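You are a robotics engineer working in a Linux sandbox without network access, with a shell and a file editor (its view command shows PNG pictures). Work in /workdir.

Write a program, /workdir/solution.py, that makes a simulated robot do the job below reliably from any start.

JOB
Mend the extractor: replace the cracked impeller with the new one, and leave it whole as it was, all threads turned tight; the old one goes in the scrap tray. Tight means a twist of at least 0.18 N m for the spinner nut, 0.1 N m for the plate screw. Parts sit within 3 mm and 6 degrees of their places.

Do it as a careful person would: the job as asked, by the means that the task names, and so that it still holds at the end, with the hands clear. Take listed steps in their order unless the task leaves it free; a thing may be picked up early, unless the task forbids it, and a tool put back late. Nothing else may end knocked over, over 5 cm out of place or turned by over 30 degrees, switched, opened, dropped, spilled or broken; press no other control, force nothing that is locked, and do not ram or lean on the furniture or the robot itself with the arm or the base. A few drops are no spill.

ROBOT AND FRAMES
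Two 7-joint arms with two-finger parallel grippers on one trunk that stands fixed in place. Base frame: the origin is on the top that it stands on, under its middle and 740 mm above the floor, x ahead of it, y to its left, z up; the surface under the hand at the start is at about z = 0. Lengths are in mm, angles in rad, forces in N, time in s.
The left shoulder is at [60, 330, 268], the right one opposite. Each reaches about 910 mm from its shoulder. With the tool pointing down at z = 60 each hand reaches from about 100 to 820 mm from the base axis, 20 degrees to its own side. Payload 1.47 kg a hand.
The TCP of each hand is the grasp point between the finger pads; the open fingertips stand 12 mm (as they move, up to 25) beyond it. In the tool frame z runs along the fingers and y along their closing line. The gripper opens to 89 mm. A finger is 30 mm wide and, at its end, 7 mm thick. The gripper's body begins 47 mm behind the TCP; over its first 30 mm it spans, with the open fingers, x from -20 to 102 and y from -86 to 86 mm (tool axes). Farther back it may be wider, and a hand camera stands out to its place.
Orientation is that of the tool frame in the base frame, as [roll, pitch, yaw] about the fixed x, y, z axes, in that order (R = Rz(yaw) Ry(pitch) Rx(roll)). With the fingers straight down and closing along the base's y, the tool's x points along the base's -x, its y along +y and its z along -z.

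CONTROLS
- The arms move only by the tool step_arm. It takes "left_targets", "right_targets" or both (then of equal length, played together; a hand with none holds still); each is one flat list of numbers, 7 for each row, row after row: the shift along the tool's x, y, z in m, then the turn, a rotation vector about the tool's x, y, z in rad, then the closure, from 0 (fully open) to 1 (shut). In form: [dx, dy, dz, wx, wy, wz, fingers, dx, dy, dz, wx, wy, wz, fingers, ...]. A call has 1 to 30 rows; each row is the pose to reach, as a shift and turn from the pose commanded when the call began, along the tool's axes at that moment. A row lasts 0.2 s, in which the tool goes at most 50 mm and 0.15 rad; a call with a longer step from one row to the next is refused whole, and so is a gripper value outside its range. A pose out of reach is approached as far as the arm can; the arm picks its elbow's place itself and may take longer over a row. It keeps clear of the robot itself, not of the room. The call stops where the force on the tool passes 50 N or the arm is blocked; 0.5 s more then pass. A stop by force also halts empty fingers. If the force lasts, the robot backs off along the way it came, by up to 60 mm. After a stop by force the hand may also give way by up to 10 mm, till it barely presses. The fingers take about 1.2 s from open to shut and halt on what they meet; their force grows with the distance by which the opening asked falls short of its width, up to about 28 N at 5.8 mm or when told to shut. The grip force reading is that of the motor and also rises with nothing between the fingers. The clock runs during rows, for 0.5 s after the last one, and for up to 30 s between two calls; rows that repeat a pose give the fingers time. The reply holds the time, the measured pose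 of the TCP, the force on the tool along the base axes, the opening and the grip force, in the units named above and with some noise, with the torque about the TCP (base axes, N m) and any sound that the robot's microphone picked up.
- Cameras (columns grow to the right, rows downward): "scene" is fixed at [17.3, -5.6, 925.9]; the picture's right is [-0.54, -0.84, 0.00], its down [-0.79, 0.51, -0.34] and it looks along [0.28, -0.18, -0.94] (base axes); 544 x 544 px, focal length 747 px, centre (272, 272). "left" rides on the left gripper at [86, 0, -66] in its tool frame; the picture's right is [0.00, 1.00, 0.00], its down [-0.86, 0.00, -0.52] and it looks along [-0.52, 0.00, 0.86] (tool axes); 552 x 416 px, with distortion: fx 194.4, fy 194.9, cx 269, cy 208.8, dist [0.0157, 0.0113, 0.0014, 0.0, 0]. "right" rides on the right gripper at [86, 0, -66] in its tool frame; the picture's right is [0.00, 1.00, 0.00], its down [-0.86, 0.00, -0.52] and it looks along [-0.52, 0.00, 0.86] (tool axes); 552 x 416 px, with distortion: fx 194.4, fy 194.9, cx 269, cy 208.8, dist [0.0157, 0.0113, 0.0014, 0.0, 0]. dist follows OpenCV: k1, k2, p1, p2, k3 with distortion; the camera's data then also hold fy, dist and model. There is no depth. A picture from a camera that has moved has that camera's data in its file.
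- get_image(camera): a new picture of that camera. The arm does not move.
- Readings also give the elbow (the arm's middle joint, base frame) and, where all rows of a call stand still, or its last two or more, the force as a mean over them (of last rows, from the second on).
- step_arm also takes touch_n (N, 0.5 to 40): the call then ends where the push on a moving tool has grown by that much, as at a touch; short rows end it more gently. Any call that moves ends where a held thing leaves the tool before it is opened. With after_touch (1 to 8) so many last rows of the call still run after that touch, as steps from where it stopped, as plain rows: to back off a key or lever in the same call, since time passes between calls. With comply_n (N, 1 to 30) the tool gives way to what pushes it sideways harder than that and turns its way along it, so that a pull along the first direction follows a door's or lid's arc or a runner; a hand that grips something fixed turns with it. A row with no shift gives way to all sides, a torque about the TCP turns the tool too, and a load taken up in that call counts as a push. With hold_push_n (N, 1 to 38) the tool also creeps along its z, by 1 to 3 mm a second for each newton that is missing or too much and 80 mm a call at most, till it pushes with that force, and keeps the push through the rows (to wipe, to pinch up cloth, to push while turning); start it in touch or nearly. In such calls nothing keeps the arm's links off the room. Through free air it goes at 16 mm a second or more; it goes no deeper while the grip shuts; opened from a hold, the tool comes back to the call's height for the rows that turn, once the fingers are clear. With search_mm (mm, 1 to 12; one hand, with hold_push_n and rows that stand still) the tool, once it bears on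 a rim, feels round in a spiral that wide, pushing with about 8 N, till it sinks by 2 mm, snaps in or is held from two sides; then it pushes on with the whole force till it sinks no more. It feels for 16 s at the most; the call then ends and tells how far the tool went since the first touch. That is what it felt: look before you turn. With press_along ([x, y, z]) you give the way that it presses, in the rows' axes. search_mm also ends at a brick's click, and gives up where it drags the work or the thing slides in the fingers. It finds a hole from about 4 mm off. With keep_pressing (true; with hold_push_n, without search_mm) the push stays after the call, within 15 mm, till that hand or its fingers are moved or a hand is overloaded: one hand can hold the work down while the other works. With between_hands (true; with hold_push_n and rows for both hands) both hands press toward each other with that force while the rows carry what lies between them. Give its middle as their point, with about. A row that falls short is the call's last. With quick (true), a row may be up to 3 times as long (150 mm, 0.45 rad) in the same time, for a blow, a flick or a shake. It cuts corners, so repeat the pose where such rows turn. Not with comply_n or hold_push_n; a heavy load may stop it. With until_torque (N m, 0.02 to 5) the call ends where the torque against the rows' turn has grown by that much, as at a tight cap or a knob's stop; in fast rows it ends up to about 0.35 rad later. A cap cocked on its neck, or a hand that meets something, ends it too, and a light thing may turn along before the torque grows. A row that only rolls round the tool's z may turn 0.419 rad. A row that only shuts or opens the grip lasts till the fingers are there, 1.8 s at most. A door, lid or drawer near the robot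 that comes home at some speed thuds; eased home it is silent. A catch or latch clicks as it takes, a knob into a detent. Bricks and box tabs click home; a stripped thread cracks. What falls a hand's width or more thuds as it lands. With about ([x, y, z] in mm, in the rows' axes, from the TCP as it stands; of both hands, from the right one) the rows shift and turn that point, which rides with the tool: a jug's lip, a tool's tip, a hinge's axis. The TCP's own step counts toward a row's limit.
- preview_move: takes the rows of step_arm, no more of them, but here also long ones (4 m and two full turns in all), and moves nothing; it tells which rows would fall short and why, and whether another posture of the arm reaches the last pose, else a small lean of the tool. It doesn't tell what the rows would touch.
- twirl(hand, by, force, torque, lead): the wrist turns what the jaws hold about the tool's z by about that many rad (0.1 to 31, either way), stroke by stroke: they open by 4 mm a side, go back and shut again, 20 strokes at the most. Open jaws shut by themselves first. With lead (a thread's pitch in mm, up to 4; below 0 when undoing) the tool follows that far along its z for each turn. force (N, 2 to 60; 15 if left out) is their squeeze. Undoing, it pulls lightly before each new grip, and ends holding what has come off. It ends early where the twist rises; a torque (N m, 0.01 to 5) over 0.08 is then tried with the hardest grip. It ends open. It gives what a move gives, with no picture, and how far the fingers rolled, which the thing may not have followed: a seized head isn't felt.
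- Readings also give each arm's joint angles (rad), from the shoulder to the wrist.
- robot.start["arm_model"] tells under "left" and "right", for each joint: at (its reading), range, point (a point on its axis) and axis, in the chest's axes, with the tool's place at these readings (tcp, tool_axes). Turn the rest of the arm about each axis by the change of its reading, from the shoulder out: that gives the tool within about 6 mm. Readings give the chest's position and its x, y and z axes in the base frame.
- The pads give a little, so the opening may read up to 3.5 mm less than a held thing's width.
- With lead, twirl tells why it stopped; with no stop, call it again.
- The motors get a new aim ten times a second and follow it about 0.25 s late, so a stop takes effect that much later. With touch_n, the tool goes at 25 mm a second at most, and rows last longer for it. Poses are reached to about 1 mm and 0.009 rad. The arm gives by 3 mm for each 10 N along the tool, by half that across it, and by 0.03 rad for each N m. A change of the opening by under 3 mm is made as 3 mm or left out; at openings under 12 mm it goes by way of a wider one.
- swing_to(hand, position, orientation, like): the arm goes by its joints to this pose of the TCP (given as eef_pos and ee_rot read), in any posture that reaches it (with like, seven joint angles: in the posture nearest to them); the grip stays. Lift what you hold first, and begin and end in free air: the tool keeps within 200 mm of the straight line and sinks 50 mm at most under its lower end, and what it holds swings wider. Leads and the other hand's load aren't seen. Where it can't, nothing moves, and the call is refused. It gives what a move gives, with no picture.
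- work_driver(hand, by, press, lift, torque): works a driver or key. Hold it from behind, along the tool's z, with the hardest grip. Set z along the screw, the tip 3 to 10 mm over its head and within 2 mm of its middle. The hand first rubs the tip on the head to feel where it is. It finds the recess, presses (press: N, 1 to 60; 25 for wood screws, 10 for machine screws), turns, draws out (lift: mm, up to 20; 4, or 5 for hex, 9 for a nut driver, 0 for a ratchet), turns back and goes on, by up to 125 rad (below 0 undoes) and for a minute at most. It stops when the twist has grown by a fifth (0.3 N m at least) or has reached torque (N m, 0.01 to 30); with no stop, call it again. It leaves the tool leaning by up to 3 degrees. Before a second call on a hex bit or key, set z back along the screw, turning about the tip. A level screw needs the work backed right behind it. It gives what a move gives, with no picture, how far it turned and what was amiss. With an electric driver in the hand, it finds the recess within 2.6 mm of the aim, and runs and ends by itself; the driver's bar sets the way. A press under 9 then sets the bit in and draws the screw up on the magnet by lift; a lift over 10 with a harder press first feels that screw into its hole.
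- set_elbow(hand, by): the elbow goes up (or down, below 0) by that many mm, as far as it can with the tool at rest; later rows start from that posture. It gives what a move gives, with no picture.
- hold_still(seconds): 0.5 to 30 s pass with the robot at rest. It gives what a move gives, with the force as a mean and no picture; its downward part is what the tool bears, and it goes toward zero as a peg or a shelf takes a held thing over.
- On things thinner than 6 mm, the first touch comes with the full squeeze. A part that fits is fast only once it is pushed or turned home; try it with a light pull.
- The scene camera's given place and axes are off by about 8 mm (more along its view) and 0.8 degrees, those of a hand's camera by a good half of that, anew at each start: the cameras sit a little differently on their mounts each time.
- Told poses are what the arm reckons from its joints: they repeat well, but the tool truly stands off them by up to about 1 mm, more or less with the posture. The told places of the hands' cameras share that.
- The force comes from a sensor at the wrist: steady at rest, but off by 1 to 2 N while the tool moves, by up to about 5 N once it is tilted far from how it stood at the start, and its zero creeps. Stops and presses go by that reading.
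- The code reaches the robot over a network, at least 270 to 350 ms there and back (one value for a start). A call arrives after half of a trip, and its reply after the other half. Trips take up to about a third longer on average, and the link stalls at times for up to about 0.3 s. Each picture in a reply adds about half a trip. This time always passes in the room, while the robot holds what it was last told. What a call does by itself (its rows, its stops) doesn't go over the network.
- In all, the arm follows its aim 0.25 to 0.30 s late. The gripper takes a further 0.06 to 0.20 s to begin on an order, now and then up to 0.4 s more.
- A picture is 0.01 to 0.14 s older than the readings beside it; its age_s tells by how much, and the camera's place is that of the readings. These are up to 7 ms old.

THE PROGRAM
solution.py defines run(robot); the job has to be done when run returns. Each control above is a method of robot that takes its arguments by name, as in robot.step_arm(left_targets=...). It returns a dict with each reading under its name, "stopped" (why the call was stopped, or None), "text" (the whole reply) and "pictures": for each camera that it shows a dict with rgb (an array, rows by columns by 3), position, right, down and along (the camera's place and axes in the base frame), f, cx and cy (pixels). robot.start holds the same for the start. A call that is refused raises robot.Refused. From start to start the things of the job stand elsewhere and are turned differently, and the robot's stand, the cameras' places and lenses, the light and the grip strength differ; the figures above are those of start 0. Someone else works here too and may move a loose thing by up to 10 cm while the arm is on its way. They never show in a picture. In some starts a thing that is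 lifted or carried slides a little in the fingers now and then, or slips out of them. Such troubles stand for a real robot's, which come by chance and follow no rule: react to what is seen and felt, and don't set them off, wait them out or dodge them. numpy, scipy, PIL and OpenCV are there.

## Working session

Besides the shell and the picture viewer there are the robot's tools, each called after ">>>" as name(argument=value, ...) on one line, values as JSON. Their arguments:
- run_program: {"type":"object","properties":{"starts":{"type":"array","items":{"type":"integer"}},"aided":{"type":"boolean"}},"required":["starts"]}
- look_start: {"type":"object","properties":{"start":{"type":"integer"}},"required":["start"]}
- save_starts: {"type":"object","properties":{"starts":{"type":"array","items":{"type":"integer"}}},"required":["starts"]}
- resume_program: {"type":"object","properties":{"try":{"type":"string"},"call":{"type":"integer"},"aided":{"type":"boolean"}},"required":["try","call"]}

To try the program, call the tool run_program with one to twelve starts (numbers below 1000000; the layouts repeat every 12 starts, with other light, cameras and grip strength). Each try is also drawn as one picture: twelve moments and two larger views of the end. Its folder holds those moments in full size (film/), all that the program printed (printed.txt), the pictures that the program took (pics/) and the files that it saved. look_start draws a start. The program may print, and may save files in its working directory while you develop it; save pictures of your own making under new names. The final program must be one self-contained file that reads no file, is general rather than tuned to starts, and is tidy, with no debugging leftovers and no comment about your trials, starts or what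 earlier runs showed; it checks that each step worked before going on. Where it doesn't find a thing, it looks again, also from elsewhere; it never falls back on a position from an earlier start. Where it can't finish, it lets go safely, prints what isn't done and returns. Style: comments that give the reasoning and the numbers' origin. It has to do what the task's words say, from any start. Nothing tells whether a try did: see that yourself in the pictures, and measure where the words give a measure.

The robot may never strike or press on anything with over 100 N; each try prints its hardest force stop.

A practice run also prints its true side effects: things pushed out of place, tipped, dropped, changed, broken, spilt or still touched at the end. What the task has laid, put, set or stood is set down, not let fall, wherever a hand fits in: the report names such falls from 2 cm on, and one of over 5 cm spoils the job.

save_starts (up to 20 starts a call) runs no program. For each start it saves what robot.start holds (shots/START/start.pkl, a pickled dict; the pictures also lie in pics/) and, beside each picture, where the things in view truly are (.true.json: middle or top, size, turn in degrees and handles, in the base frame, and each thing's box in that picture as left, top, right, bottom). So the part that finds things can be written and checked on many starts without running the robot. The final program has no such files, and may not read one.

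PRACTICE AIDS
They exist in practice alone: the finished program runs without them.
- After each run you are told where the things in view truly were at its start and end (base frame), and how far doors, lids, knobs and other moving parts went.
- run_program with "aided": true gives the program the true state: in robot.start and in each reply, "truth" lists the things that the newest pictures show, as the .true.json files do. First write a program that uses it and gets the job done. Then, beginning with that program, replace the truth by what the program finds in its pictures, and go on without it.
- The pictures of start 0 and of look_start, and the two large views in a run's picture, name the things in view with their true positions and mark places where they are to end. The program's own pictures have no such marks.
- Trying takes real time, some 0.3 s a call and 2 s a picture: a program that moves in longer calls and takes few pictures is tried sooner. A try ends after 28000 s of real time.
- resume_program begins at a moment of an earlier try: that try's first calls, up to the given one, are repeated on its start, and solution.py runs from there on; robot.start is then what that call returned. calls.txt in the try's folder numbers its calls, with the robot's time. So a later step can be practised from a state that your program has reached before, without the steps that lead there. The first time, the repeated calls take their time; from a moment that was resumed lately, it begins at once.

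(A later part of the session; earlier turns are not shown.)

```bash
cd /workdir && for s in $(seq 192 203); do echo "--- $s"; grep -E "^X|^While|^== FAIL|^== CRASH" runs/054_start$s/log.txt | cut -c1-150; done
```

```text
--- 192
X kind 5
X stands 0 True
X stands 1 True
--- 193
X kind 4
While undoing the plate screws: no hand can reach the driver.
X stands 0 True
X stands 1 True
--- 194
X kind 0
X stands 0 True
X stands 1 True
X stands 0 True
X [51]  T 0 felt 55.9 [(61, 2, 57, 48.0, 0)]
X [52]  R 0 felt 56.1 [(60, 0, 57, 48.0, 0), (-62, 0, 57, 48.0, 0)]
X upset done 2.2849210829767213
X stands 0 True
X [54]  T 0 felt 55.9 [(61, 0, 57, 48.0, 0)]
--- 195
X kind 4
X stands 0 True
X stands 1 True
--- 196
X kind 1
X stands 0 True
X stands 1 False
X stands 1 True
X [45]  T 1 felt 55.4 [(60, -1, 57, 48.0, 0), (-64, 0, 59, 48.0, 29)]
X stands 1 False
X [47]  T 1 felt 55.9 [(60, -1, 57, 48.0, 0), (-65, -2, 59, 47.0, 31)]
X [48]  R 1 felt 55.9 [(60, -1, 57, 48.0, 0), (-64, -3, 58, 46.0, 30)]
X upset done 5.4678868757194765
X stands 1 False
X [50]  T 1 felt 55.5 [(60, -1, 57, 48.0, 0), (-64, -1, 57, 46.0, 20)]
X [51]  R 1 felt 56.0 [(60, -1, 57, 48.0, 0), (-61, -3, 57, 46.0, 23)]
X [52]  T 1 felt 55.7 [(60, -1, 57, 48.0, 0), (-62, -1, 57, 48.0, 0)]
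X stands 1 True
X [54]  T 1 felt 55.6 [(60, -1, 57, 48.0, 0), (-62, -1, 57, 48.0, 0)]
--- 197
X kind 2
X slide [20.  0.  0.  0.  0.  0.] (213.5 -52.2 0.0 y249.9 l0.0,0.0)
X slid (230.9 -49.2 0.0 y250.3 l0.0,0.0)
While undoing the plate screws: the driver slid in the fingers.
X slide [20.  0.  0.  0.  0.  0.] (231.1 -49.3 0.0 y250.0 l0.0,0.0)
X slid (250.7 -49.0 0.0 y249.9 l0.0,0.0)
While tightening the spinner nut: right hand: stopped in row 6 (right hand): the held thing left the tool; the commanded pose is now the measured one.
X stands 0 True
X stands 1 False
X stands 1 False
X [54]  T 1 felt 55.5 [(60, 1, 57, 48.0, 0), (-60, -1, 59, 47.0, 35)]
X [55]  R 1 felt 55.8 [(59, 0, 57, 48.0, 0), (-62, -3, 59, 48.0, 32)]
X [56]  T 1 felt 55.6 [(59, 0, 57, 48.0, 0), (-60, -1, 59, 48.0, 29)]
X stands 1 False
X [58]  T 1 felt 55.7 [(60, 1, 57, 48.0, 0), (-60, 0, 59, 47.0, 30)]
X [59]  R 1 felt 55.9 [(60, 0, 57, 48.0, 0), (-60, -5, 59, 47.0, 43)]
X [60]  T 1 felt 55.6 [(60, 0, 57, 48.0, 0), (-60, -1, 59, 48.0, 32)]
X stands 1 False
X [62]  T 1 felt 55.4 [(60, 1, 57, 48.0, 0), (-60, 2, 59, 48.0, 32)]
X [63]  R 1 felt 55.7 [(60, 1, 57, 48.0, 0), (-62, -3, 59, 47.0, 29)]
X [64]  T 1 felt 55.7 [(60, 1, 57, 48.0, 0), (-62, 0, 57, 48.0, 0)]
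X stands 1 True
X [66]  T 1 felt 55.4 [(60, 1, 57, 48.0, 0), (-62, 0, 57, 48.0, 0)]
--- 198
X kind 4
X stands 0 True
X stands 1 False
X stands 1 False
X [57]  T 1 felt 56.2 [(59, 1, 57, 48.0, 0), (-60, 0, 59, 47.0, 29)]
X [58]  R 1 felt 56.3 [(59, 1, 57, 48.0, 0), (-62, -2, 57, 47.0, 24)]
X [59]  T 1 felt 55.9 [(59, 1, 57, 48.0, 0), (-61, 1, 57, 46.0, 14)]
X stands 1 False
X [61]  T 1 felt 56.1 [(60, 1, 57, 48.0, 0), (-61, 1, 57, 46.0, 15)]
X [62]  R 1 felt 56.3 [(60, 1, 57, 48.0, 0), (-62, -1, 57, 46.0, 20)]
X [63]  T 1 felt 56.2 [(60, 1, 57, 48.0, 0), (-57, 0, 59, 50.0, 70)]
X stands 1 False
X [65]  T 1 felt 56.0 [(60, 1, 57, 48.0, 0), (-57, 0, 59, 49.0, 69)]
X [66]  R 1 felt 56.3 [(60, 1, 57, 48.0, 0), (-58, -12, 60, 51.0, 78)]
X [67]  T 1 felt 67.2 [(60, 1, 57, 48.0, 0), (-58, -12, 60, 51.0, 78)]
X stands 1 False
X [69]  T 1 felt 56.0 [(59, 1, 57, 48.0, 0), (-58, 1, 60, 51.0, 78)]
X [70]  R 1 felt 56.2 [(59, 1, 57, 48.0, 0), (-56, -11, 60, 51.0, 78)]
X [71]  T 1 felt 66.3 [(59, 1, 57, 48.0, 0), (-55, -7, 60, 51.0, 78)]
X stands 1 False
X [73]  T 1 felt 55.9 [(60, 1, 57, 48.0, 0), (-57, 0, 60, 51.0, 78)]
X [74]  R 1 felt 56.3 [(60, 1, 57, 48.0, 0), (-56, -11, 60, 51.0, 78)]
X [75]  T 1 felt 67.2 [(60, 1, 57, 48.0, 0), (-56, -11, 60, 51.0, 78)]
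While putting on the plate: a plate screw doesn't stand in its boss.
X stands 1 False
X [77]  T 1 felt 55.9 [(63, 1, 57, 48.0, 0), (-55, 0, 60, 51.0, 78)]
X [78]  R 1 felt 56.0 [(63, 1, 57, 48.0, 0), (-57, -10, 60, 51.0, 78)]
X [79]  T 1 felt 66.8 [(63, 1, 57, 48.0, 0), (-57, -10, 60, 51.0, 78)]
X stands 1 False
X [81]  T 1 felt 66.4 [(63, 1, 57, 48.0, 0), (-56, -9, 60, 51.0, 78)]
X [82]  R 1 felt 56.3 [(62, 0, 57, 48.0, 0), (-58, -11, 60, 51.0, 78)]
X [83]  T 1 felt 66.4 [(62, 0, 57, 48.0, 0), (-58, -9, 60, 50.0, 77)]
X stands 1 False
While putting on the plate: left hand: stopped in row 1 (left hand): the held thing left the tool; the commanded pose is now the measured one.
X stands 1 False
X [86]  T 1 felt 55.7 [(63, 0, 57, 48.0, 0), (-60, 0, 57, 48.0, 0)]
X [87]  R 1 felt 56.0 [(63, 0, 57, 48.0, 0), (-60, 0, 57, 48.0, 0)]
X [88]  T 1 felt 55.9 [(63, 0, 57, 48.0, 0), (-60, 0, 57, 48.0, 0)]
X stands 1 True
X [90]  T 1 felt 55.9 [(63, 0, 57, 48.0, 0), (-60, 0, 57, 48.0, 0)]
--- 199
X kind 3
X stands 0 True
X stands 1 True
--- 200
X kind 4
X stands 0 True
X stands 1 True
--- 201
X kind 4
X stands 0 True
X stands 1 True
--- 202
X kind 5
While taking off the plate: left hand: stopped in row 7 (left hand): the held thing left the tool; the commanded pose is now the measured one.
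While taking off the plate: the plate is not to be seen.
While taking off the plate: the plate is not to be seen.
While taking off the plate: the plate is not to be seen.
While taking off the plate: the plate is not to be seen.
While taking off the plate: the plate is not to be seen.
== FAILED taking off the plate
--- 203
X kind 3
While taking off the spinner nut: left hand: stopped in row 10 (left hand): the held thing left the tool; the commanded pose is now the measured one.
While tightening the spinner nut: no hand can reach the nut.
While tightening the spinner nut: no hand can reach the nut.
While tightening the spinner nut: no hand can reach the nut.
While tightening the spinner nut: no hand can reach the nut.
While tightening the spinner nut: no hand can reach the nut.
While tightening the spinner nut: no hand can reach the nut.
== FAILED tightening the spinner nut
```

```bash
cd /workdir && for s in 196 197 198; do echo "--- $s"; awk '/^== STEP 8/{p=1} /^X stands 1/{if(p){print; exit}} p' runs/054_start$s/log.txt | grep -vE "search|unreachable" | sed 's/: the force on the tool.*/ TOUCH/; s/ J-\?[0-9]*\/-\?[0-9]*\/-\?[0-9]*//; s/(right hand)//; s/(left hand)//; s/^ *//; s/  */ /g' | cut -c1-175 | tail -38; done
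```

```text
--- 196
== STEP 8 putting on the plate at call 419 cpu 28
#421 t867 r travel n14 (311.6 -330.1 470.2 y25.8 l0.0,-0.0) F[ 0.7 0.3 -0.9] Mz-0.01 w44.4 
#423 t872 l travel n15 (255.2 -64.6 139.4 y-80.9 l0.0,-0.1) F[-0.5 0.1 -0.8] Mz0.01 w88.8 
fit[40] housing x1 (256.0 -61.6 0.0 y54.8 l0.0,0.0) share 0.99 moved 3.5 err [0.1 1.12] dyaw -0.2 true z [0.0, 62.0] tilt 0
fit[40] housing x1 (256.0 -61.6 0.0 y54.8 l0.0,0.0) share 0.99 moved 1.3 err [0.1 1.12] dyaw -0.2 true z [0.0, 62.0] tilt 0
#426 t879 l travel n29 (201.7 539.3 86.2 y85.0 l0.0,-0.1) F[-0.3 -0.1 -0.8] Mz0.01 w88.8 
screws [([247.0, 579.0, 9.0], [0.0, 18.0], 0), ([154.0, 501.0, 9.0], [0.0, 18.0], 0)]
fit[41] plate x1 (200.7 540.9 0.0 y220.0 l0.0,0.0) share 0.99 moved 0.7 err [-0.28 0.9 ] dyaw 0.0 true z [0.0, 15.0] tilt 0
fit[41] plate x1 (200.7 540.9 0.0 y220.0 l0.0,0.0) share 0.99 moved 0.7 err [-0.28 0.9 ] dyaw 0.0 true z [0.0, 15.0] tilt 0
#428 t881 l align n3 (200.9 540.3 86.6 y85.0 l0.0,-0.1) F[ 0. 0.1 -0.7] Mz0.01 w88.8 
#429 t883 l align n3 (201.0 541.5 85.9 y85.0 l0.0,-0.1) F[-0.4 -0.2 -0.7] Mz0.01 w88.8 
#430 t884 l align n3 (200.7 541.0 86.9 y85.0 l0.0,-0.1) F[-0.3 -0.2 -0.4] Mz0.00 w88.8 
#431 t888 l fetch n14 t5 (200.6 540.7 20.7 y85.0 l0.1,-0.1) F[-0.5 -0.3 -0.4] Mz0.00 w88.8 
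#432 t890 l grip n1 (200.4 540.6 20.6 y85.0 l0.0,-0.1) F[ 0.2 0. -0.7] Mz-0.02 w81.9 
#435 t910 l centre_screws n86 (200.7 541.5 20.5 y85.0 l0.1,-0.1) F[-0.9 -0.8 0.5] Mz-0.03 w81.9 
#436 t913 l lift n10 t7 (200.3 540.4 44.3 y85.0 l0.0,-0.1) F[-0.9 -0.1 -1.9] Mz-0.01 w81.9 
#437 t915 l lift n5 (200.8 540.9 99.0 y85.0 l0.0,-0.1) F[ 0. 0. -2.2] Mz0.01 w81.9 
#440 t928 l travel n48 (256.6 -60.6 99.6 y-79.8 l-0.1,0.2) F[-0.5 0. -1.7] Mz0.01 w81.9 
screws [([222.0, -111.0, 78.0], [69.0, 87.0], 0), ([292.0, -11.0, 78.0], [69.0, 87.0], 0)]
fit[42] plate x1 (256.8 -58.7 78.8 y55.2 l-0.1,0.2) share 0.95 moved 2.0 err [-0.25 2.31] dyaw 0.2 true z [79.0, 94.0] tilt 0
fit[42] plate x1 (256.8 -58.8 78.7 y55.2 l0.0,0.0) share 0.95 moved 1.9 err [-0.22 2.23] dyaw 0.2 true z [79.0, 94.0] tilt 0
fit[42] plate x1 (256.8 -58.7 78.8 y55.2 l-0.1,0.2) share 0.95 moved 4.1 err [-0.25 2.31] dyaw 0.2 true z [79.0, 94.0] tilt 0
fit[42] plate x1 (256.8 -58.8 78.7 y55.2 l0.0,0.0) share 0.95 moved 4.2 err [-0.22 2.24] dyaw 0.2 true z [79.0, 94.0] tilt 0
fit[42] plate x1 (256.8 -58.7 78.8 y55.2 l-0.1,0.2) share 0.95 moved 7.9 err [-0.25 2.31] dyaw 0.2 true z [79.0, 94.0] tilt 0
fit[42] plate x1 (256.8 -58.8 78.7 y55.2 l0.0,0.0) share 0.95 moved 7.9 err [-0.22 2.22] dyaw 0.2 true z [79.0, 94.0] tilt 0
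#442 t930 l align n3 (256.2 -63.2 85.8 y-80.3 l0.0,0.2) F[-0.6 -0.1 -1.6] Mz0.01 w81.9 
#443 t932 l lower n5 t3 (256.4 -63.6 72.5 y-80.3 l0.0,0.2) F[-0.1 -0.4 -0.4] Mz0.02 w81.9 row 5 TOUCH
#444 t933 l grip n1 (256.4 -63.5 72.4 y-80.4 l-0.1,0.2) F[-0.1 -0.1 -0.8] Mz0.01 w88.8 
#445 t935 l release n5 (256.3 -63.7 138.0 y-80.4 l-0.1,0.2) F[-0.4 -0.1 -0.9] Mz0.02 w88.8 
screws [([218.0, -114.0, 58.0], [47.0, 69.0], 37), ([292.0, -14.0, 57.0], [48.0, 66.0], 0)]
fit[43] housing x1 (256.0 -61.7 0.0 y54.8 l0.0,0.0) share 0.97 moved 0.1 err [0.05 1.03] dyaw -0.2 true z [0.0, 62.0] tilt 0
fit[43] housing x1 (256.0 -61.7 0.0 y54.8 l0.0,0.0) share 0.97 moved 0.1 err [0.05 1.03] dyaw -0.2 true z [0.0, 62.0] tilt 0
fit[43] screw x1 (291.2 -12.7 62.7 y54.8 l0.0,0.0) share 1.00 moved 1.0 err [-0.77 1.3 ] dyaw 0.0 true z [48.0, 66.0] tilt 0
X stands 0 True
fit[43] screw x1 (218.9 -111.2 62.7 y54.8 l0.0,0.0) share 0.44 moved 1.9 err [0.94 2.85] dyaw 0.0 true z [47.0, 69.0] tilt 37
X stands 1 False
--- 197
== STEP 8 putting on the plate at call 495 cpu 31
#497 t978 r travel n16 (251.1 -49.0 140.0 y28.0 l-0.1,-0.1) F[ 0.1 -0.7 0. ] Mz0.00 w88.8 
fit[49] housing x1 (252.0 -46.1 0.0 y252.4 l0.0,0.0) share 0.99 moved 2.3 err [-1.78 -0.09] dyaw -0.6 true z [0.0, 62.0] tilt 0
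fit[49] housing x1 (252.0 -46.1 0.0 y252.4 l0.0,0.0) share 0.99 moved 0.9 err [-1.78 -0.09] dyaw -0.6 true z [0.0, 62.0] tilt 0
#500 t983 r travel n15 (400.5 -519.8 87.2 y-57.7 l-0.1,0.0) F[ 0. -0.7 -0.3] Mz0.00 w88.8 
screws [([461.0, -534.0, 9.0], [0.0, 18.0], 0), ([342.0, -509.0, 9.0], [0.0, 18.0], 0)]
fit[50] plate x1 (400.1 -520.3 0.0 y-192.7 l0.0,0.0) share 0.99 moved 0.6 err [-0.91 0.69] dyaw 0.3 true z [0.0, 15.0] tilt 0
fit[50] plate x1 (400.1 -520.3 0.0 y-192.7 l0.0,0.0) share 0.99 moved 0.6 err [-0.91 0.69] dyaw 0.3 true z [0.0, 15.0] tilt 0
#502 t985 r align n3 (399.5 -520.4 87.2 y-57.7 l-0.1,0.0) F[ 0.2 -0.8 0. ] Mz0.00 w88.8 
#503 t986 r align n3 (400.9 -520.3 86.4 y-57.7 l-0.2,0.1) F[ 0.1 -0.6 0. ] Mz0.00 w88.8 
#504 t988 r align n3 (400.0 -519.8 86.1 y-57.7 l-0.1,0.0) F[ 0.1 -0.8 -0.2] Mz0.00 w88.8 
#505 t992 r fetch n14 t5 (399.5 -519.9 20.4 y-57.7 l-0.1,0.0) F[ 0.2 -0.8 -0.2] Mz0.00 w88.8 
#506 t994 r grip n1 (399.4 -519.8 20.6 y-57.6 l-0.2,-0.0) F[ 0.4 -0.7 -0.1] Mz0.00 w82.1 
#509 t1014 r centre_screws n86 (400.0 -520.0 20.8 y-57.7 l-0.1,0.0) F[ 0.1 -0.5 -0.1] Mz0.03 w82.1 
#510 t1016 r lift n10 t7 (399.1 -520.0 43.9 y-57.7 l-0.1,0.0) F[ 0.2 -0.3 -1.5] Mz-0.01 w82.1 
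#511 t1018 r lift n5 (400.2 -520.4 98.9 y-57.7 l0.3,0.2) F[ 0.3 -0.8 -1.4] Mz-0.01 w82.1 
#514 t1027 r travel n31 (253.0 -46.1 98.7 y27.3 l0.1,-0.2) F[ 0.3 -0.6 -1.2] Mz0.00 w82.1 
screws [([273.0, 13.0, 77.0], [68.0, 86.0], 0), ([236.0, -103.0, 77.0], [68.0, 86.0], 0)]
fit[51] plate x1 (253.5 -45.7 78.3 y-107.8 l0.1,-0.2) share 0.90 moved 0.7 err [-1.44 -0.72] dyaw 0.2 true z [78.0, 93.0] tilt 0
fit[51] plate x1 (253.7 -45.6 78.0 y-107.8 l0.2,0.1) share 0.94 moved 0.9 err [-1.32 -0.58] dyaw 0.2 true z [78.0, 93.0] tilt 0
fit[51] plate x1 (253.5 -45.7 78.3 y-107.8 l0.1,-0.2) share 0.90 moved 6.7 err [-1.44 -0.72] dyaw 0.2 true z [78.0, 93.0] tilt 0
fit[51] plate x1 (253.6 -45.6 78.0 y-107.8 l0.2,0.1) share 0.94 moved 6.8 err [-1.34 -0.58] dyaw 0.2 true z [78.0, 93.0] tilt 0
fit[51] plate x1 (253.6 -45.7 78.3 y-107.8 l0.1,-0.2) share 0.90 moved 5.3 err [-1.44 -0.72] dyaw 0.2 true z [78.0, 93.0] tilt 0
fit[51] plate x1 (253.7 -45.6 77.9 y-107.8 l0.2,0.1) share 0.94 moved 5.2 err [-1.3 -0.57] dyaw 0.2 true z [78.0, 93.0] tilt 0
#516 t1029 r align n3 (252.3 -46.9 85.3 y27.3 l0.1,-0.2) F[ 0.5 -0.6 -0.9] Mz0.00 w82.1 
#517 t1030 r align n3 (251.4 -46.3 85.3 y27.8 l0.1,-0.2) F[ 0.5 -0.6 -1.1] Mz0.00 w82.1 
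#518 t1032 r lower n5 t3 (251.5 -46.4 72.8 y27.7 l0.1,-0.2) F[-0.1 -1.1 1.1] Mz0.02 w82.1 row 5 TOUCH
#519 t1034 r grip n1 (251.5 -46.4 72.7 y27.7 l0.0,-0.1) F[ 0.4 -0.7 -0.3] Mz-0.01 w88.8 
#520 t1036 r release n5 (250.9 -46.7 138.2 y27.7 l0.1,-0.2) F[ 0.2 -0.7 -0.3] Mz0.00 w88.8 
screws [([273.0, 10.0, 58.0], [47.0, 70.0], 40), ([235.0, -104.0, 57.0], [48.0, 66.0], 0)]
fit[52] housing x1 (252.2 -46.0 0.0 y252.4 l0.0,0.0) share 1.00 moved 0.3 err [-1.51 0.05] dyaw -0.6 true z [0.0, 62.0] tilt 0
fit[52] housing x1 (252.2 -46.0 0.0 y252.4 l0.0,0.0) share 1.00 moved 0.3 err [-1.51 0.05] dyaw -0.6 true z [0.0, 62.0] tilt 0
fit[52] screw x1 (234.4 -103.9 62.5 y252.4 l0.0,0.0) share 1.00 moved 0.8 err [-0.63 0.14] dyaw 0.0 true z [48.0, 66.0] tilt 0
X stands 0 True
fit[52] screw x1 (270.1 11.1 62.8 y252.4 l0.0,0.0) share 0.50 moved 1.4 err [-2.95 1.11] dyaw 0.0 true z [47.0, 70.0] tilt 40
X stands 1 False
--- 198
== STEP 8 putting on the plate at call 490 cpu 28
#492 t992 r travel n14 (176.0 -46.7 139.8 y10.8 l0.1,-0.0) F[-0.2 0.4 -0.2] Mz0.01 w88.8 
fit[52] housing x1 (175.5 -46.6 0.0 y327.7 l0.0,0.0) share 0.97 moved 0.5 err [-0.48 -1.21] dyaw -0.3 true z [0.0, 62.0] tilt 0
fit[52] housing x1 (175.5 -46.6 0.0 y327.7 l0.0,0.0) share 0.97 moved 0.5 err [-0.48 -1.21] dyaw -0.3 true z [0.0, 62.0] tilt 0
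#495 t997 r travel n15 (362.8 -499.2 87.6 y-28.8 l0.0,0.3) F[-0.1 0.6 -0.3] Mz0.01 w88.8 
screws [([345.0, -440.0, 9.0], [0.0, 18.0], 0), ([378.0, -557.0, 9.0], [0.0, 18.0], 0)]
fit[53] plate x1 (360.7 -499.6 0.0 y-74.5 l0.0,0.0) share 0.99 moved 0.7 err [-1.34 -0.64] dyaw -0.5 true z [0.0, 15.0] tilt 0
fit[53] plate x1 (360.7 -499.6 0.0 y-74.5 l0.0,0.0) share 0.99 moved 0.7 err [-1.34 -0.64] dyaw -0.5 true z [0.0, 15.0] tilt 0
#497 t999 r align n3 (362.7 -499.0 87.6 y-29.3 l0.1,0.3) F[-0.3 0.3 -0.3] Mz0.00 w88.8 
#498 t1000 r align n3 (361.2 -499.2 86.7 y-29.3 l0.1,0.3) F[ 0. 0.2 -0.2] Mz0.00 w88.8 
#499 t1002 r align n3 (360.5 -499.4 86.5 y-29.5 l0.0,0.1) F[-0.3 0.5 -0.1] Mz0.02 w88.8 
#500 t1005 r fetch n14 t5 (361.3 -499.7 20.4 y-29.5 l0.0,0.1) F[-0.4 0. 0. ] Mz0.01 w88.8 
#501 t1007 r grip n1 (361.1 -499.6 20.7 y-29.5 l0.0,0.0) F[-0.8 0.5 1.3] Mz-0.05 w82.0 
#504 t1027 r centre_screws n86 (360.6 -500.0 20.5 y-29.5 l0.0,0.1) F[-0.5 0.4 0.3] Mz0.04 w82.0 
#505 t1030 r lift n10 t7 (361.0 -499.9 44.2 y-29.5 l0.0,0.1) F[-0.4 0.2 -1.3] Mz0.00 w82.0 
#506 t1032 r lift n5 (359.9 -499.6 98.2 y-29.5 l0.0,0.1) F[ 0.2 0.2 -1.2] Mz0.00 w82.0 
#508 t1038 r travel n22 (175.6 -46.6 98.5 y12.5 l-0.2,-0.3) F[-0.1 0.4 -1.3] Mz0.00 w82.0 
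screws [([125.0, -14.0, 77.0], [68.0, 86.0], 0), ([228.0, -79.0, 77.0], [68.0, 86.0], 0)]
fit[54] plate x1 (175.2 -47.0 77.2 y-32.5 l-0.2,-0.3) share 0.92 moved 1.1 err [ 0.15 -1.06] dyaw -0.5 true z [77.0, 93.0] tilt 0
fit[54] plate x1 (175.2 -47.0 77.2 y-32.5 l-0.2,-0.3) share 0.92 moved 1.1 err [ 0.12 -1.08] dyaw -0.5 true z [77.0, 93.0] tilt 0
fit[54] plate x1 (175.2 -47.0 77.2 y-32.5 l-0.2,-0.3) share 0.92 moved 5.5 err [ 0.14 -1.06] dyaw -0.5 true z [77.0, 93.0] tilt 0
fit[54] plate x1 (175.1 -47.0 77.4 y-32.5 l-0.3,-0.3) share 0.92 moved 5.4 err [ 0.06 -1.09] dyaw -0.5 true z [77.0, 93.0] tilt 0
fit[54] plate x1 (175.2 -47.0 77.2 y-32.5 l-0.2,-0.3) share 0.92 moved 6.7 err [ 0.15 -1.06] dyaw -0.5 true z [77.0, 93.0] tilt 0
fit[54] plate x1 (175.2 -47.0 77.1 y-32.5 l-0.1,-0.3) share 0.92 moved 6.6 err [ 0.18 -1.07] dyaw -0.5 true z [77.0, 93.0] tilt 0
#510 t1040 r align n3 (176.7 -46.2 86.0 y12.5 l-0.2,-0.3) F[-0.1 0.1 -1.2] Mz0.01 w82.0 
#511 t1041 r align n3 (175.8 -46.3 85.4 y12.5 l-0.2,-0.1) F[-0.4 0.2 -1.2] Mz0.00 w82.0 
#512 t1043 r lower n5 t3 (176.1 -45.9 72.9 y12.5 l-0.2,-0.1) F[-0.4 0.1 -1.3] Mz0.02 w82.0 row 5 TOUCH
#513 t1044 r grip n1 (176.1 -45.6 73.2 y12.5 l-0.2,-0.3) F[-0.3 -0.1 -0.4] Mz0.01 w88.8 
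#514 t1046 r release n5 (176.0 -45.8 138.9 y12.5 l-0.2,-0.3) F[-0.4 0.2 -0.5] Mz0.00 w88.8 
screws [([127.0, -12.0, 58.0], [48.0, 69.0], 37), ([228.0, -78.0, 57.0], [48.0, 66.0], 0)]
fit[55] housing x1 (175.6 -46.7 0.0 y327.6 l0.0,0.0) share 1.00 moved 0.1 err [-0.39 -1.28] dyaw -0.4 true z [0.0, 62.0] tilt 0
fit[55] housing x1 (175.6 -46.7 0.0 y327.6 l0.0,0.0) share 1.00 moved 0.1 err [-0.39 -1.28] dyaw -0.4 true z [0.0, 62.0] tilt 0
fit[55] screw x1 (227.8 -79.0 63.0 y327.6 l0.0,0.0) share 1.00 moved 0.7 err [-0.16 -0.96] dyaw 0.0 true z [48.0, 66.0] tilt 0
X stands 0 True
fit[55] screw x1 (125.8 -15.2 63.0 y327.6 l0.0,0.0) share 0.31 moved 2.2 err [-1.25 -3.19] dyaw 0.0 true z [48.0, 69.0] tilt 37
X stands 1 False
```

```bash
cd /workdir && F='s/: the force on the tool.*/ TOUCH/; s/ J-\?[0-9]*\/-\?[0-9]*\/-\?[0-9]*//; s/(right hand)//; s/(left hand)//; s/^ *//; s/  */ /g'; awk '/^== STEP 3/{p=1} p' runs/054_start202/log.txt | grep -vE "unreachable" | sed "$F" | cut -c1-175 | head -60; echo; grep -n "left the tool" runs/054_start203/log.txt runs/054_start197/log.txt | cut -c1-60
```

```text
== STEP 3 taking off the plate at call 302 cpu 29
#304 t766 r travel n17 (310.0 -329.7 469.7 y25.9 l-0.1,-0.1) F[ 0.1 -0.4 -0.3] Mz-0.02 w54.7 
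#306 t771 l travel n18 (151.1 -151.4 138.3 y47.6 l0.1,0.1) F[-0.4 0.6 0.2] Mz-0.02 w88.7 
screws [([149.0, -92.0, 57.0], [48.0, 66.0], 0), ([155.0, -214.0, 57.0], [48.0, 66.0], 0)]
search housing (151.8 -152.0 0.0 y3.4 l0.0,0.0) 0.67
fit[34] housing x1 (152.5 -152.9 0.0 y272.9 l0.0,0.0) share 0.99 moved 1.1 err [-0.54 0.02] dyaw -0.1 true z [0.0, 62.0] tilt 0
fit[34] housing x1 (152.5 -152.9 0.0 y272.9 l0.0,0.0) share 0.99 moved 1.1 err [-0.54 0.02] dyaw -0.1 true z [0.0, 62.0] tilt 0
#308 t774 l align n3 (152.4 -152.6 139.0 y47.6 l0.1,0.1) F[-0.3 0.2 0.1] Mz-0.01 w88.7 
#309 t777 l fetch n14 t5 (152.3 -152.2 72.6 y48.0 l0.1,0.1) F[-0.5 0.3 0.3] Mz-0.01 w88.7 
#310 t780 l grip n1 (152.5 -152.1 72.9 y48.1 l0.1,0.1) F[-0.1 0.4 0.3] Mz0.00 w82.1 
#311 t783 l lift n10 t7 (152.4 -152.6 97.8 y48.0 l0.0,0.1) F[-0.2 0.1 -0.6] Mz-0.02 w82.1 
#312 t784 l lift n1 (152.2 -151.8 105.8 y48.1 l0.1,0.1) F[-0.4 0.1 -1. ] Mz-0.02 w82.1 
#314 t787 l travel n22 (200.4 -5.9 103.1 y20.6 l0.1,0.1) F[-0.3 0.2 0.3] Mz-0.02 w32.8 row 7 : the held thing left the tool; the commanded p 
While taking off the plate: left hand: stopped in row 7 : the held thing left the tool; the commanded pose is now the measured one.
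#315 t788 l free_hands n1 (200.2 -5.9 103.2 y20.6 l0.0,0.2) F[-0.4 0.2 0.2] Mz-0.02 w0.0 
#316 t789 r free_hands n1 (309.9 -329.8 469.6 y25.9 l-0.1,-0.1) F[ 0. -0.1 -0.3] Mz-0.01 w54.7 
#317 t791 l grip n1 (200.2 -5.9 103.1 y20.6 l0.0,0.2) F[-0.5 0.1 0.5] Mz-0.01 w88.7 
#318 t794 l free_hands n9 (200.6 -5.8 189.6 y20.6 l0.0,0.2) F[-0.2 0.3 0.3] Mz-0.02 w88.7 
screws [([187.0, 12.0, 38.0], [28.0, 48.0], 15), ([171.0, -104.0, 69.0], [59.0, 80.0], 15)]
#321 t798 l travel n8 (253.7 -33.0 300.0 y-27.3 l0.1,-0.0) F[-0.3 0.4 0.3] Mz-0.02 w88.7 
screws [([187.0, 12.0, 38.0], [28.0, 48.0], 15), ([171.0, -104.0, 69.0], [59.0, 80.0], 15)]
#324 t801 l travel n7 (198.9 -191.1 299.4 y-39.0 l-0.2,0.0) F[-0.2 0.4 0.2] Mz-0.03 w88.7 
screws [([187.0, 12.0, 38.0], [28.0, 48.0], 15), ([171.0, -104.0, 69.0], [59.0, 80.0], 15)]
search plate (168.3 -107.4 0.0 y82.5 l0.0,0.0) 0.41
search plate (176.3 -63.4 52.0 y82.5 l0.0,0.0) 0.48
search plate (176.3 -59.4 54.0 y79.1 l0.0,0.0) 0.48
search plate (180.3 -55.4 62.0 y79.1 l0.0,0.0) 0.50
fit[37] plate x3 (167.8 -108.4 5.1 y81.5 l-0.2,-3.6) share 0.27 moved 5.2 err [-12.18 -63.86] dyaw -1.5 true z [32.0, 92.0] tilt 15
fit[37] plate x3 (176.8 -59.9 53.9 y81.0 l0.1,0.8) share 0.47 moved 4.0 err [ -3.2 -14.79] dyaw -2.0 true z [32.0, 92.0] tilt 15
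fit[37] plate x3 (178.8 -52.3 60.4 y81.6 l-0.4,2.6) share 0.53 moved 9.9 err [-1.29 -6.99] dyaw -1.4 true z [32.0, 92.0] tilt 15
fit[37] plate x3 (179.8 -46.1 56.3 y82.9 l-1.2,13.4) share 0.97 moved 11.0 err [-0.37 0.67] dyaw -0.1 true z [32.0, 92.0] tilt 15
fit[37] plate x3 (144.0 -157.0 52.0 y273.3 l0.0,0.0) share 0.35 moved 9.4 err [ -35.98 -112.05] dyaw 10.3 true z [32.0, 92.0] tilt 15
#327 t807 l travel n16 (310.0 330.3 470.2 y-25.6 l0.0,0.1) F[-0.3 0. 0.1] Mz-0.02 w88.7 
#329 t812 r travel n14 (179.3 -45.3 145.4 y38.0 l10.0,7.7) F[ 0.2 -0.5 0. ] Mz-0.03 w88.7 
screws [([187.0, 12.0, 38.0], [28.0, 48.0], 15), ([171.0, -104.0, 69.0], [59.0, 80.0], 15)]
search plate (175.8 -66.1 56.3 y79.1 l0.0,0.0) 0.51
fit[38] plate x1 (178.4 -47.7 56.6 y-97.0 l-1.2,13.4) share 0.93 moved 2.2 err [-1.73 -0.96] dyaw -0.0 true z [32.0, 92.0] tilt 15
fit[38] plate x1 (176.0 -67.9 56.3 y-96.8 l0.0,0.0) share 0.44 moved 1.9 err [ -3.99 -22.92] dyaw 0.2 true z [32.0, 92.0] tilt 15
#331 t814 r align n3 (178.3 -47.6 145.3 y38.0 l9.9,7.6) F[ 0.4 -0.3 0. ] Mz-0.02 w88.7 
#332 t818 r fetch n14 t5 (179.3 -46.3 81.3 y37.9 l9.5,7.8) F[ 0.8 -0.8 4.4] Mz-0.03 w89.6 
#333 t820 r grip n1 (178.1 -44.3 83.4 y38.4 l9.5,7.8) F[-3.7 1.3 11.6] Mz0.03 w22.0 
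#334 t823 r grip n1 (179.3 -42.0 86.7 y38.7 l8.9,7.5) F[ 0. -0.6 -0.1] Mz-0.03 w88.7 
#335 t826 r fetch n7 (178.4 -48.7 143.6 y38.0 l10.1,7.8) F[ 0. -0.4 -0.5] Mz-0.03 w88.7 
#337 t827 r travel n3 (178.6 -48.4 144.3 y38.0 l10.1,7.8) F[-0.1 -0.6 -0.3] Mz-0.03 w88.7 
screws [([167.0, 42.0, 27.0], [17.0, 38.0], 16), ([171.0, -78.0, 62.0], [52.0, 73.0], 17)]
search plate (170.4 -27.7 56.3 y89.4 l0.0,0.0) 0.64
fit[39] plate x1 (169.0 -48.6 56.3 y-90.1 l-1.2,13.4) share 0.33 moved 9.4 err [ 0.89 -30.88] dyaw -2.1 true z [25.0, 81.0] tilt 16
fit[39] plate x1 (167.9 -29.0 56.3 y-89.1 l0.0,0.0) share 0.38 moved 2.8 err [ -0.1 -13.02] dyaw -1.1 true z [25.0, 81.0] tilt 16
#340 t832 r travel n11 (160.6 8.7 298.6 y107.2 l-0.0,0.1) F[ 0.2 -0.4 -0.1] Mz-0.01 w88.7 
screws [([167.0, 42.0, 27.0], [17.0, 38.0], 16), ([171.0, -78.0, 62.0], [52.0, 73.0], 17)]
search plate (166.4 -19.7 56.3 y3.4 l0.0,0.0) 0.72
fit[40] plate x2 (168.6 -47.9 56.1 y-88.6 l-1.2,13.4) share 0.37 moved 9.8 err [ 0.48 -30.14] dyaw -0.6 true z [25.0, 81.0] tilt 16
fit[40] plate x2 (167.9 -22.5 56.3 y-89.1 l0.0,0.0) share 0.46 moved 3.1 err [-0.14 -6.48] dyaw -1.1 true z [25.0, 81.0] tilt 16
#343 t836 r travel n12 (231.7 -20.9 299.0 y27.0 l0.3,0.0) F[ 0.2 -0.4 -0.4] Mz0.00 w88.7 
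screws [([167.0, 42.0, 27.0], [17.0, 38.0], 16), ([171.0, -78.0, 62.0], [52.0, 73.0], 17)]
search plate (166.4 -19.7 56.3 y3.4 l0.0,0.0) 0.72
fit[41] plate x3 (168.7 -49.2 56.4 y-88.6 l-1.2,13.4) share 0.41 moved 9.8 err [ 0.55 -31.51] dyaw -0.6 true z [25.0, 81.0] tilt 16
fit[41] plate x3 (167.9 -22.7 56.3 y-89.1 l0.0,0.0) share 0.46 moved 3.3 err [-0.1 -6.69] dyaw -1.1 true z [25.0, 81.0] tilt 16
#346 t842 r travel n22 (118.7 -49.5 299.0 y181.7 l0.0,-0.2) F[ 0.3 -0.5 -0.2] Mz-0.01 w88.7 
screws [([167.0, 42.0, 27.0], [17.0, 38.0], 16), ([171.0, -78.0, 62.0], [52.0, 73.0], 17)]

runs/054_start203/log.txt:425:  #346 t739 l travel n21  (266
runs/054_start203/log.txt:426:While taking off the spinner n
runs/054_start197/log.txt:527:  #407 t800 r travel n38  (271
runs/054_start197/log.txt:528:While tightening the spinner n
```

```bash
cd /workdir && F='s/: the force on the tool.*/ TOUCH/; s/ J-\?[0-9]*\/-\?[0-9]*\/-\?[0-9]*//; s/(right hand)//; s/(left hand)//; s/^ *//; s/  */ /g'; for s in 203 197; do echo "--- $s"; grep -vE "unreachable|search|screws \[" runs/054_start$s/log.txt | grep -B7 -A26 -m1 "left the tool" | sed "$F" | cut -c1-165; done
```

```text
--- 203
#338 t720 l regrip_nut n1 (214.1 -187.7 78.7 y61.4 l0.2,0.2) F[-0.9 0.4 0. ] Mz-0.03 w40.3 
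#339 t724 l regrip_nut n13 (214.1 -187.9 78.9 y-208.4 l-0.1,-0.0) F[-0.7 0.3 -0.3] Mz-0.03 w40.3 
#340 t726 l grip n1 (214.4 -187.8 79.0 y-208.2 l-0.1,-0.0) F[-0.7 0.5 -0.2] Mz-0.03 w27.3 
#341 t729 l take_off_nut n13 (214.2 -188.4 80.0 y61.5 l0.1,-0.0) F[-1.3 0.2 -0.4] Mz-0.03 w27.3 
#342 t731 l nut_holds n5 (214.3 -188.0 82.3 y61.4 l0.1,-0.0) F[-0.4 0.5 -0.3] Mz-0.03 w27.3 
#343 t734 l lift n10 t7 (214.5 -187.6 106.5 y61.4 l0.1,-0.0) F[-0.8 0.6 -0.4] Mz-0.03 w27.3 
#344 t736 l lift n1 (214.3 -187.7 107.5 y61.4 l0.1,-0.0) F[-0.7 0.2 -0.3] Mz-0.04 w27.3 
#346 t739 l travel n21 (266.4 -124.3 107.9 y-11.6 l-0.2,0.1) F[-0.8 0.4 -0.7] Mz-0.03 w0.0 row 10 : the held thing left the tool; the commanded 
While taking off the spinner nut: left hand: stopped in row 10 : the held thing left the tool; the commanded pose is now the measured one.
#347 t740 l free_hands n1 (266.4 -124.2 107.8 y-11.6 l-0.2,0.1) F[-0.6 0.6 0. ] Mz-0.03 w0.0 
#348 t741 r free_hands n1 (308.4 -328.8 471.4 y26.0 l-0.3,0.1) F[0.2 0.1 1. ] Mz-0.04 w54.9 
#349 t743 l grip n1 (266.4 -124.2 107.7 y-11.6 l-0.2,0.1) F[-0.7 0.6 -0.4] Mz-0.04 w44.5 
#350 t746 l free_hands n9 (266.2 -123.5 194.0 y-11.6 l-0.2,0.1) F[-0.5 0.4 -0.6] Mz-0.02 w44.5 
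#353 t750 l travel n6 (320.5 -150.6 299.4 y-25.4 l0.1,0.0) F[-0.7 0.4 -0.4] Mz-0.04 w44.5 
fit[34] nut x2 (249.5 -124.3 -3.5 y0.0 l0.8,0.5) share 0.81 moved 6.2 err [-8.37 -0.25] dyaw 0.0 true z [6.0, 26.0] tilt 180
fit[34] nut x2 (256.9 -125.3 12.4 y0.0 l1.0,-0.5) share 0.71 moved 41.7 err [-0.96 -1.43] dyaw 0.0 true z [6.0, 26.0] tilt 180
fit[34] nut x2 (257.4 -125.5 13.6 y0.0 l1.0,-0.5) share 0.69 moved 44.7 err [-0.39 -1.58] dyaw 0.0 true z [6.0, 26.0] tilt 180
fit[34] nut x2 (268.2 -127.6 34.9 y0.0 l0.1,-0.4) share 0.50 moved 29.3 err [10.26 -3.63] dyaw 0.0 true z [6.0, 26.0] tilt 180
fit[34] nut x2 (214.1 -188.1 50.0 y273.1 l0.0,0.0) share 0.00 moved 0.0 err [-43.95 -64.1 ] dyaw 0.0 true z [6.0, 26.0] tilt 180
#356 t755 l travel n15 (310.4 330.0 470.0 y-25.9 l0.2,0.0) F[-0.8 0.4 -0.4] Mz-0.03 w44.5 
== STEP 5 putting the cracked impeller in the tray at call 356 cpu 27
#358 t760 r travel n12 (214.0 -189.3 117.0 y48.3 l4.5,5.1) F[-0.3 0.4 0.9] Mz0.00 w37.7 
fit[35] housing x1 (212.6 -189.0 0.0 y275.4 l0.0,0.0) share 0.98 moved 1.7 err [-1.49 -1.55] dyaw 0.4 true z [0.0, 62.0] tilt 0
fit[35] housing x1 (212.6 -189.0 0.0 y275.4 l0.0,0.0) share 0.98 moved 1.4 err [-1.49 -1.55] dyaw 0.4 true z [0.0, 62.0] tilt 0
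#360 t762 r align n3 (212.9 -188.9 117.0 y50.4 l4.4,5.3) F[-0.1 0.1 1.2] Mz-0.02 w37.7 
#361 t766 r fetch n14 t5 (212.6 -189.3 51.1 y50.4 l4.4,5.3) F[-0.1 0.3 1.1] Mz-0.02 w37.7 
#362 t767 r grip n1 (212.7 -189.2 51.2 y50.4 l4.4,5.3) F[-0.2 0.4 1.1] Mz-0.02 w23.1 
#363 t770 r lift n10 t7 (213.4 -188.7 75.2 y50.4 l4.4,5.2) F[-0.2 0.2 0.7] Mz-0.02 w23.1 
#364 t772 r lift n4 (212.6 -189.4 117.6 y50.4 l4.4,5.3) F[-0.1 0.2 0.5] Mz-0.02 w23.1 
#366 t776 r travel n12 (279.3 -426.0 117.2 y-22.2 l6.1,-2.7) F[-0.1 0.3 0.6] Mz-0.03 w23.1 
fit[36] tray x1 (271.1 -407.5 0.0 y89.0 l0.0,0.0) share 0.76 moved 0.5 err [0.12 0.52] dyaw -0.0 true z [0.0, 30.0] tilt 0
fit[36] tray x1 (271.1 -407.5 0.0 y89.0 l0.0,0.0) share 0.76 moved 3.8 err [0.12 0.52] dyaw -0.0 true z [0.0, 30.0] tilt 0
fit[37] old impeller x1 (280.7 -426.3 77.3 y-22.2 l-0.2,-0.1) share 0.62 moved 1.3 err [-0.38 0.7 ] dyaw 0.0 true z [78.0, 113.0] tilt 0
fit[37] old impeller x1 (280.6 -426.2 77.4 y-22.2 l-0.1,-0.2) share 0.62 moved 1.2 err [-0.43 0.72] dyaw 0.0 true z [78.0, 113.0] tilt 0
--- 197
fit[43] nut x1 (261.4 -559.7 0.0 y-20.1 l0.0,0.0) share 1.00 moved 0.5 err [-0.64 1.26] dyaw 0.0 true z [0.0, 20.0] tilt 0
fit[43] nut x1 (261.4 -559.7 0.0 y-20.1 l0.0,0.0) share 1.00 moved 1.3 err [-0.64 1.26] dyaw 0.0 true z [0.0, 20.0] tilt 0
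#401 t788 r align n3 (261.6 -559.9 97.0 y-42.5 l0.0,0.0) F[ 0.1 -0.4 -0.4] Mz0.01 w43.5 
#402 t791 r fetch n14 t5 (261.2 -560.0 30.7 y-42.5 l0.0,0.0) F[ 0.2 -0.5 -0.2] Mz0.00 w43.5 
#403 t793 r grip n1 (261.2 -560.0 30.9 y-42.5 l-0.1,0.1) F[ 0.2 -0.4 0.1] Mz0.00 w27.5 
#404 t796 r lift n10 t7 (261.8 -560.3 55.0 y-42.5 l-0.1,0.1) F[ 0.3 -0.5 -0.6] Mz0.00 w27.5 
#405 t798 r lift n5 (261.5 -559.9 108.1 y-42.5 l-0.1,0.1) F[ 0.1 -0.5 -0.5] Mz0.00 w27.5 
#407 t800 r travel n38 (271.6 -542.8 107.7 y-17.6 l0.1,0.2) F[ 0.2 -0.2 -0.3] Mz0.01 w0.0 row 6 : the held thing left the tool; the commanded 
While tightening the spinner nut: right hand: stopped in row 6 : the held thing left the tool; the commanded pose is now the measured one.
#408 t801 l free_hands n1 (311.6 328.5 470.6 y-25.9 l0.1,-0.2) F[ 0.5 -0.5 0.4] Mz-0.01 w38.3 
#409 t802 r free_hands n1 (271.6 -542.7 107.7 y-17.7 l-0.1,0.1) F[ 0.3 -0.6 -0.2] Mz0.00 w0.0 
#410 t804 r grip n1 (271.6 -542.7 107.7 y-17.7 l-0.1,0.1) F[ 0.2 -0.6 -0.3] Mz0.00 w43.5 
#411 t806 r free_hands n9 (271.7 -542.5 194.0 y-17.6 l-0.1,0.1) F[ 0.3 -0.4 -0.3] Mz0.00 w43.5 
#414 t809 r travel n6 (331.9 -547.7 300.2 y-5.0 l0.3,-0.1) F[ 0.3 -0.6 -0.5] Mz0.00 w43.5 
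fit[45] nut x2 (266.7 -557.2 -5.3 y0.0 l0.5,-0.0) share 0.85 moved 6.0 err [-4.22 0.78] dyaw 0.0 true z [0.0, 20.0] tilt 0
fit[45] nut x2 (271.4 -557.8 8.0 y0.0 l1.4,0.2) share 0.79 moved 46.5 err [0.63 0.27] dyaw 0.0 true z [0.0, 20.0] tilt 0
fit[45] nut x2 (272.8 -557.9 11.2 y0.0 l1.3,0.2) share 0.74 moved 47.5 err [2.06 0.14] dyaw 0.0 true z [0.0, 20.0] tilt 0
fit[45] nut x2 (275.3 -558.1 17.2 y0.0 l1.1,0.2) share 0.67 moved 49.6 err [ 4.54 -0.05] dyaw 0.0 true z [0.0, 20.0] tilt 0
fit[45] nut x2 (260.8 -55.2 50.0 y252.6 l0.0,0.0) share 0.74 moved 13.2 err [-10.19 502.76] dyaw 0.0 true z [0.0, 20.0] tilt 0
#417 t813 r travel n9 (309.5 -329.6 469.5 y25.7 l0.1,0.2) F[ 0.1 -0.8 -0.3] Mz0.00 w43.5 
#419 t818 r travel n13 (266.9 -557.7 95.7 y-40.1 l0.0,-0.1) F[ 0.2 -0.4 -0.3] Mz0.01 w43.5 
fit[46] nut x1 (269.7 -557.4 0.0 y-17.7 l0.0,0.0) share 1.00 moved 3.0 err [-1.33 0.58] dyaw 0.0 true z [0.0, 20.0] tilt 0
fit[46] nut x1 (269.7 -557.4 0.0 y-17.7 l0.0,0.0) share 1.00 moved 0.8 err [-1.33 0.58] dyaw 0.0 true z [0.0, 20.0] tilt 0
#421 t820 r align n3 (269.9 -557.0 96.1 y-40.0 l0.1,-0.1) F[ 0.1 -0.6 -0.3] Mz0.00 w43.5 
#422 t824 r fetch n14 t5 (270.1 -557.4 30.2 y-40.1 l0.1,-0.1) F[ 0.1 -0.6 -0.3] Mz0.00 w43.5 
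#423 t825 r grip n1 (270.1 -557.4 30.3 y-40.0 l0.1,-0.1) F[ 0.2 -0.6 -0.2] Mz0.01 w27.5 
#424 t828 r lift n10 t7 (269.8 -557.3 54.0 y-40.1 l-0.0,-0.0) F[ 0.1 -0.7 -0.4] Mz0.00 w27.5 
#425 t830 r lift n5 (269.8 -557.0 108.6 y-40.1 l-0.0,-0.0) F[ 0.1 -0.6 -0.9] Mz0.00 w27.5 
#428 t840 r travel n38 (250.3 -48.3 107.0 y191.2 l-0.2,0.2) F[ 0.4 -0.6 -0.6] Mz0.01 w27.5 
fit[47] housing x1 (251.1 -48.3 0.0 y252.7 l0.0,0.0) share 0.92 moved 1.6 err [ 0.38 -0.24] dyaw -0.3 true z [0.0, 62.0] tilt 0
fit[47] housing x1 (251.1 -48.3 0.0 y252.7 l0.0,0.0) share 0.92 moved 1.6 err [ 0.38 -0.24] dyaw -0.3 true z [0.0, 62.0] tilt 0
fit[48] nut x1 (249.3 -48.3 76.7 y191.2 l-0.2,0.2) share 0.83 moved 1.1 err [-0.68 -0.24] dyaw 0.0 true z [77.0, 97.0] tilt 0
fit[48] nut x1 (249.3 -48.3 76.7 y191.2 l-0.2,0.2) share 0.83 moved 1.1 err [-0.68 -0.24] dyaw 0.0 true z [77.0, 97.0] tilt 0
fit[48] nut x1 (249.5 -48.2 76.7 y191.2 l-0.2,0.2) share 0.89 moved 6.9 err [-0.56 -0.21] dyaw 0.0 true z [77.0, 97.0] tilt 0
```

```bash
cd /workdir && for f in runs/0{3[4-9],4*,5*}_start*/log.txt; do awk -v f=$f '/^== STEP/{st=$3} /left the tool/ && /^  #/ && !seen {print f, "step", st, $3, $4, $5, $6,$7,$8,$9; seen=1} /^== (DONE|FAILED|CRASH)/{if(seen) print "      ->", $0}' $f; done | sed 's/runs\///; s/\/log.txt//' | cut -c1-120; ls -d runs/0{3[4-9],4*,5*}_start* | wc -l; cat src/a_geo.py
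```

```text
035_start48 step 4 l lift n10 t7 (221.5 -170.6 86.4
      -> == FAILED taking off the plate
039_start72 step 8 r free_hands n6 t5 (227.7 -170.2 87.5
      -> == FAILED putting on the plate
039_start75 step 10 r lift n10 t7 (400.3 79.6 66.9
      -> == DONE
042_start100 step 9 l lift n6 (290.6 345.6 250.1 y32.1
      -> == DONE
042_start96 step 5 l travel n30 (231.5 -275.9 117.6 y-206.8
      -> == FAILED putting the cracked impeller in the tray
044_start116 step 3 r xseat n9 t7 (191.9 -136.2 91.5
      -> == FAILED xseat
046_start133 step 4 r lift n5 (520.0 -439.2 99.5 y-42.1
      -> == FAILED tightening the plate screws
046_start136 step 4 l travel n47 (342.1 193.3 259.0 y-30.0
      -> == FAILED putting on the plate
046_start141 step 4 l travel n34 (220.7 524.6 98.4 y76.5
      -> == FAILED putting on the plate
046_start142 step 8 l travel n22 (202.2 -3.0 108.9 y21.0
      -> == FAILED putting on the plate
047_start145 step 4 r lift n10 t7 (166.8 -151.6 106.7
      -> == FAILED xseat
047_start150 step 4 r travel n22 (359.1 -493.3 97.6 y-28.5
      -> == DONE
048_start157 step 1 r travel n22 (280.3 194.4 130.7 y28.8
      -> == DONE
049_start170 step 1 l lift n10 t7 (175.5 -98.6 133.9
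      -> == FAILED undoing the plate screws
049_start175 step 1 r take_off_grille n9 (286.8 86.4 93.0 y48.7
      -> == DONE
050_start184 step 2 l travel n30 (288.6 291.0 274.2 y-0.1
      -> == FAILED undoing the plate screws
052_start185 step 4 l grip n1 (235.4 7.1 91.4 y-19.7
      -> == FAILED xseat
052_start186 step 4 l right_screw n6 (129.3 -11.9 91.7 y-126.2
      -> == FAILED xseat
053_start188 step 4 r upset n10 t6 (233.9 -171.7 91.7
      -> == DONE
054_start197 step 7 r travel n38 (271.6 -542.8 107.7 y-17.6
      -> == DONE
054_start198 step 8 l grip n1 (125.1 -13.9 82.2 y-32.3
      -> == DONE
054_start202 step 3 l travel n22 (200.4 -5.9 103.1 y20.6
      -> == FAILED taking off the plate
054_start203 step 4 l travel n21 (266.4 -124.3 107.9 y-11.6
      -> == FAILED tightening the spinner nut
178
"""Mends the extractor fan: grille, plate screws, plate, spinner nut and cracked impeller come
off, the new impeller goes on, and everything goes back in the reverse order.

Lengths are in mm, angles in rad, forces in N, torques in N m.
A tool pose is [x, y, z, yaw, lean x, lean y]: the fingers point down, the hand's camera stands
toward the azimuth yaw, and the wrist is then tipped toward (lean x, lean y) by that vector's
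length. A thing's pose is [x, y, z, yaw] of the middle of its underside.
"""
from contextlib import suppress
from itertools import islice, product

import cv2
import numpy as np
from scipy import ndimage
from scipy.optimize import least_squares
from scipy.spatial import cKDTree
from scipy.spatial.distance import cdist
from scipy.spatial.transform import Rotation

QUARTER = np.pi / 2
OPEN = 89.0
FLIP = np.diag([1.0, -1.0, -1.0])  # from a pose's axes (z up) to the tool's (z along the fingers)


class Trouble(Exception):
    """A step did not work."""


class Stuck(Trouble):
    """A part that should be free is held fast."""


# ---------------------------------------------------------------------------------- geometry

def wrap(angle, period=2 * np.pi):
    return (angle + period / 2) % period - period / 2


def heading(angle):
    return np.array([np.cos(angle), np.sin(angle)])


def pose(xy, z, yaw, lean=(0.0, 0.0)):
    return np.array([xy[0], xy[1], z, yaw, lean[0], lean[1]], float)


def at_height(p, z):
    p = np.array(p, float)
    p[..., 2] = z
    return p


def tipping(lean):
    """Rotations that tip the vertical toward each lean vector."""
    flat = np.reshape(lean, (-1, 2))
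    turns = Rotation.from_rotvec(np.c_[-flat[:, 1], flat[:, 0], np.zeros(len(flat))])
    return turns.as_matrix().reshape(np.shape(lean)[:-1] + (3, 3))


def frame(p):
    """The axes of one pose or many, as columns, with z up."""
    c, s = np.cos(p[..., 3]), np.sin(p[..., 3])
    o = np.zeros_like(c)
    return tipping(p[..., 4:6]) @ np.stack([c, -s, o, s, c, o, o, o, o + 1], -1).reshape(c.shape + (3, 3))


def pose_of(position, axes, near_yaw):
    """The pose with these axes; of the yaws a full turn apart, the one nearest near_yaw."""
    lean = axes[:2, 2] / np.sinc(np.arccos(np.clip(axes[2, 2], -1, 1)) / np.pi)
    x = tipping(lean).T @ axes[:, 0]
    return pose(position, position[2], near_yaw + wrap(np.arctan2(x[1], x[0]) - near_yaw), lean)


def place(p, points):
    """Points given in the axes of pose p, in the base frame."""
    return p[:3] + np.asarray(points, float) @ frame(p).T


def compose(a, b):
    """Pose b, given in the axes of pose a, in the base frame."""
    return pose_of(place(a, b[:3]), frame(a) @ frame(b), a[3] + b[3])


def inverse(p):
    return pose_of(-p[:3] @ frame(p), frame(p).T, -p[3])


def line(a, b, step=30.0, turn=0.13):
    """Poses from a (left out) to b, at most step mm and turn rad apart."""
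    d = b - a
    n = max(1, np.linalg.norm(d[:3]) / step, np.linalg.norm(d[3:]) / turn)
    n = int(np.ceil(n - 1e-9))
    return a + d * np.arange(1, n + 1)[:, None] / n


def polyline(points, step=30.0, turn=0.13):
    return np.vstack([line(a, b, step, turn) for a, b in zip(points[:-1], points[1:])])
```

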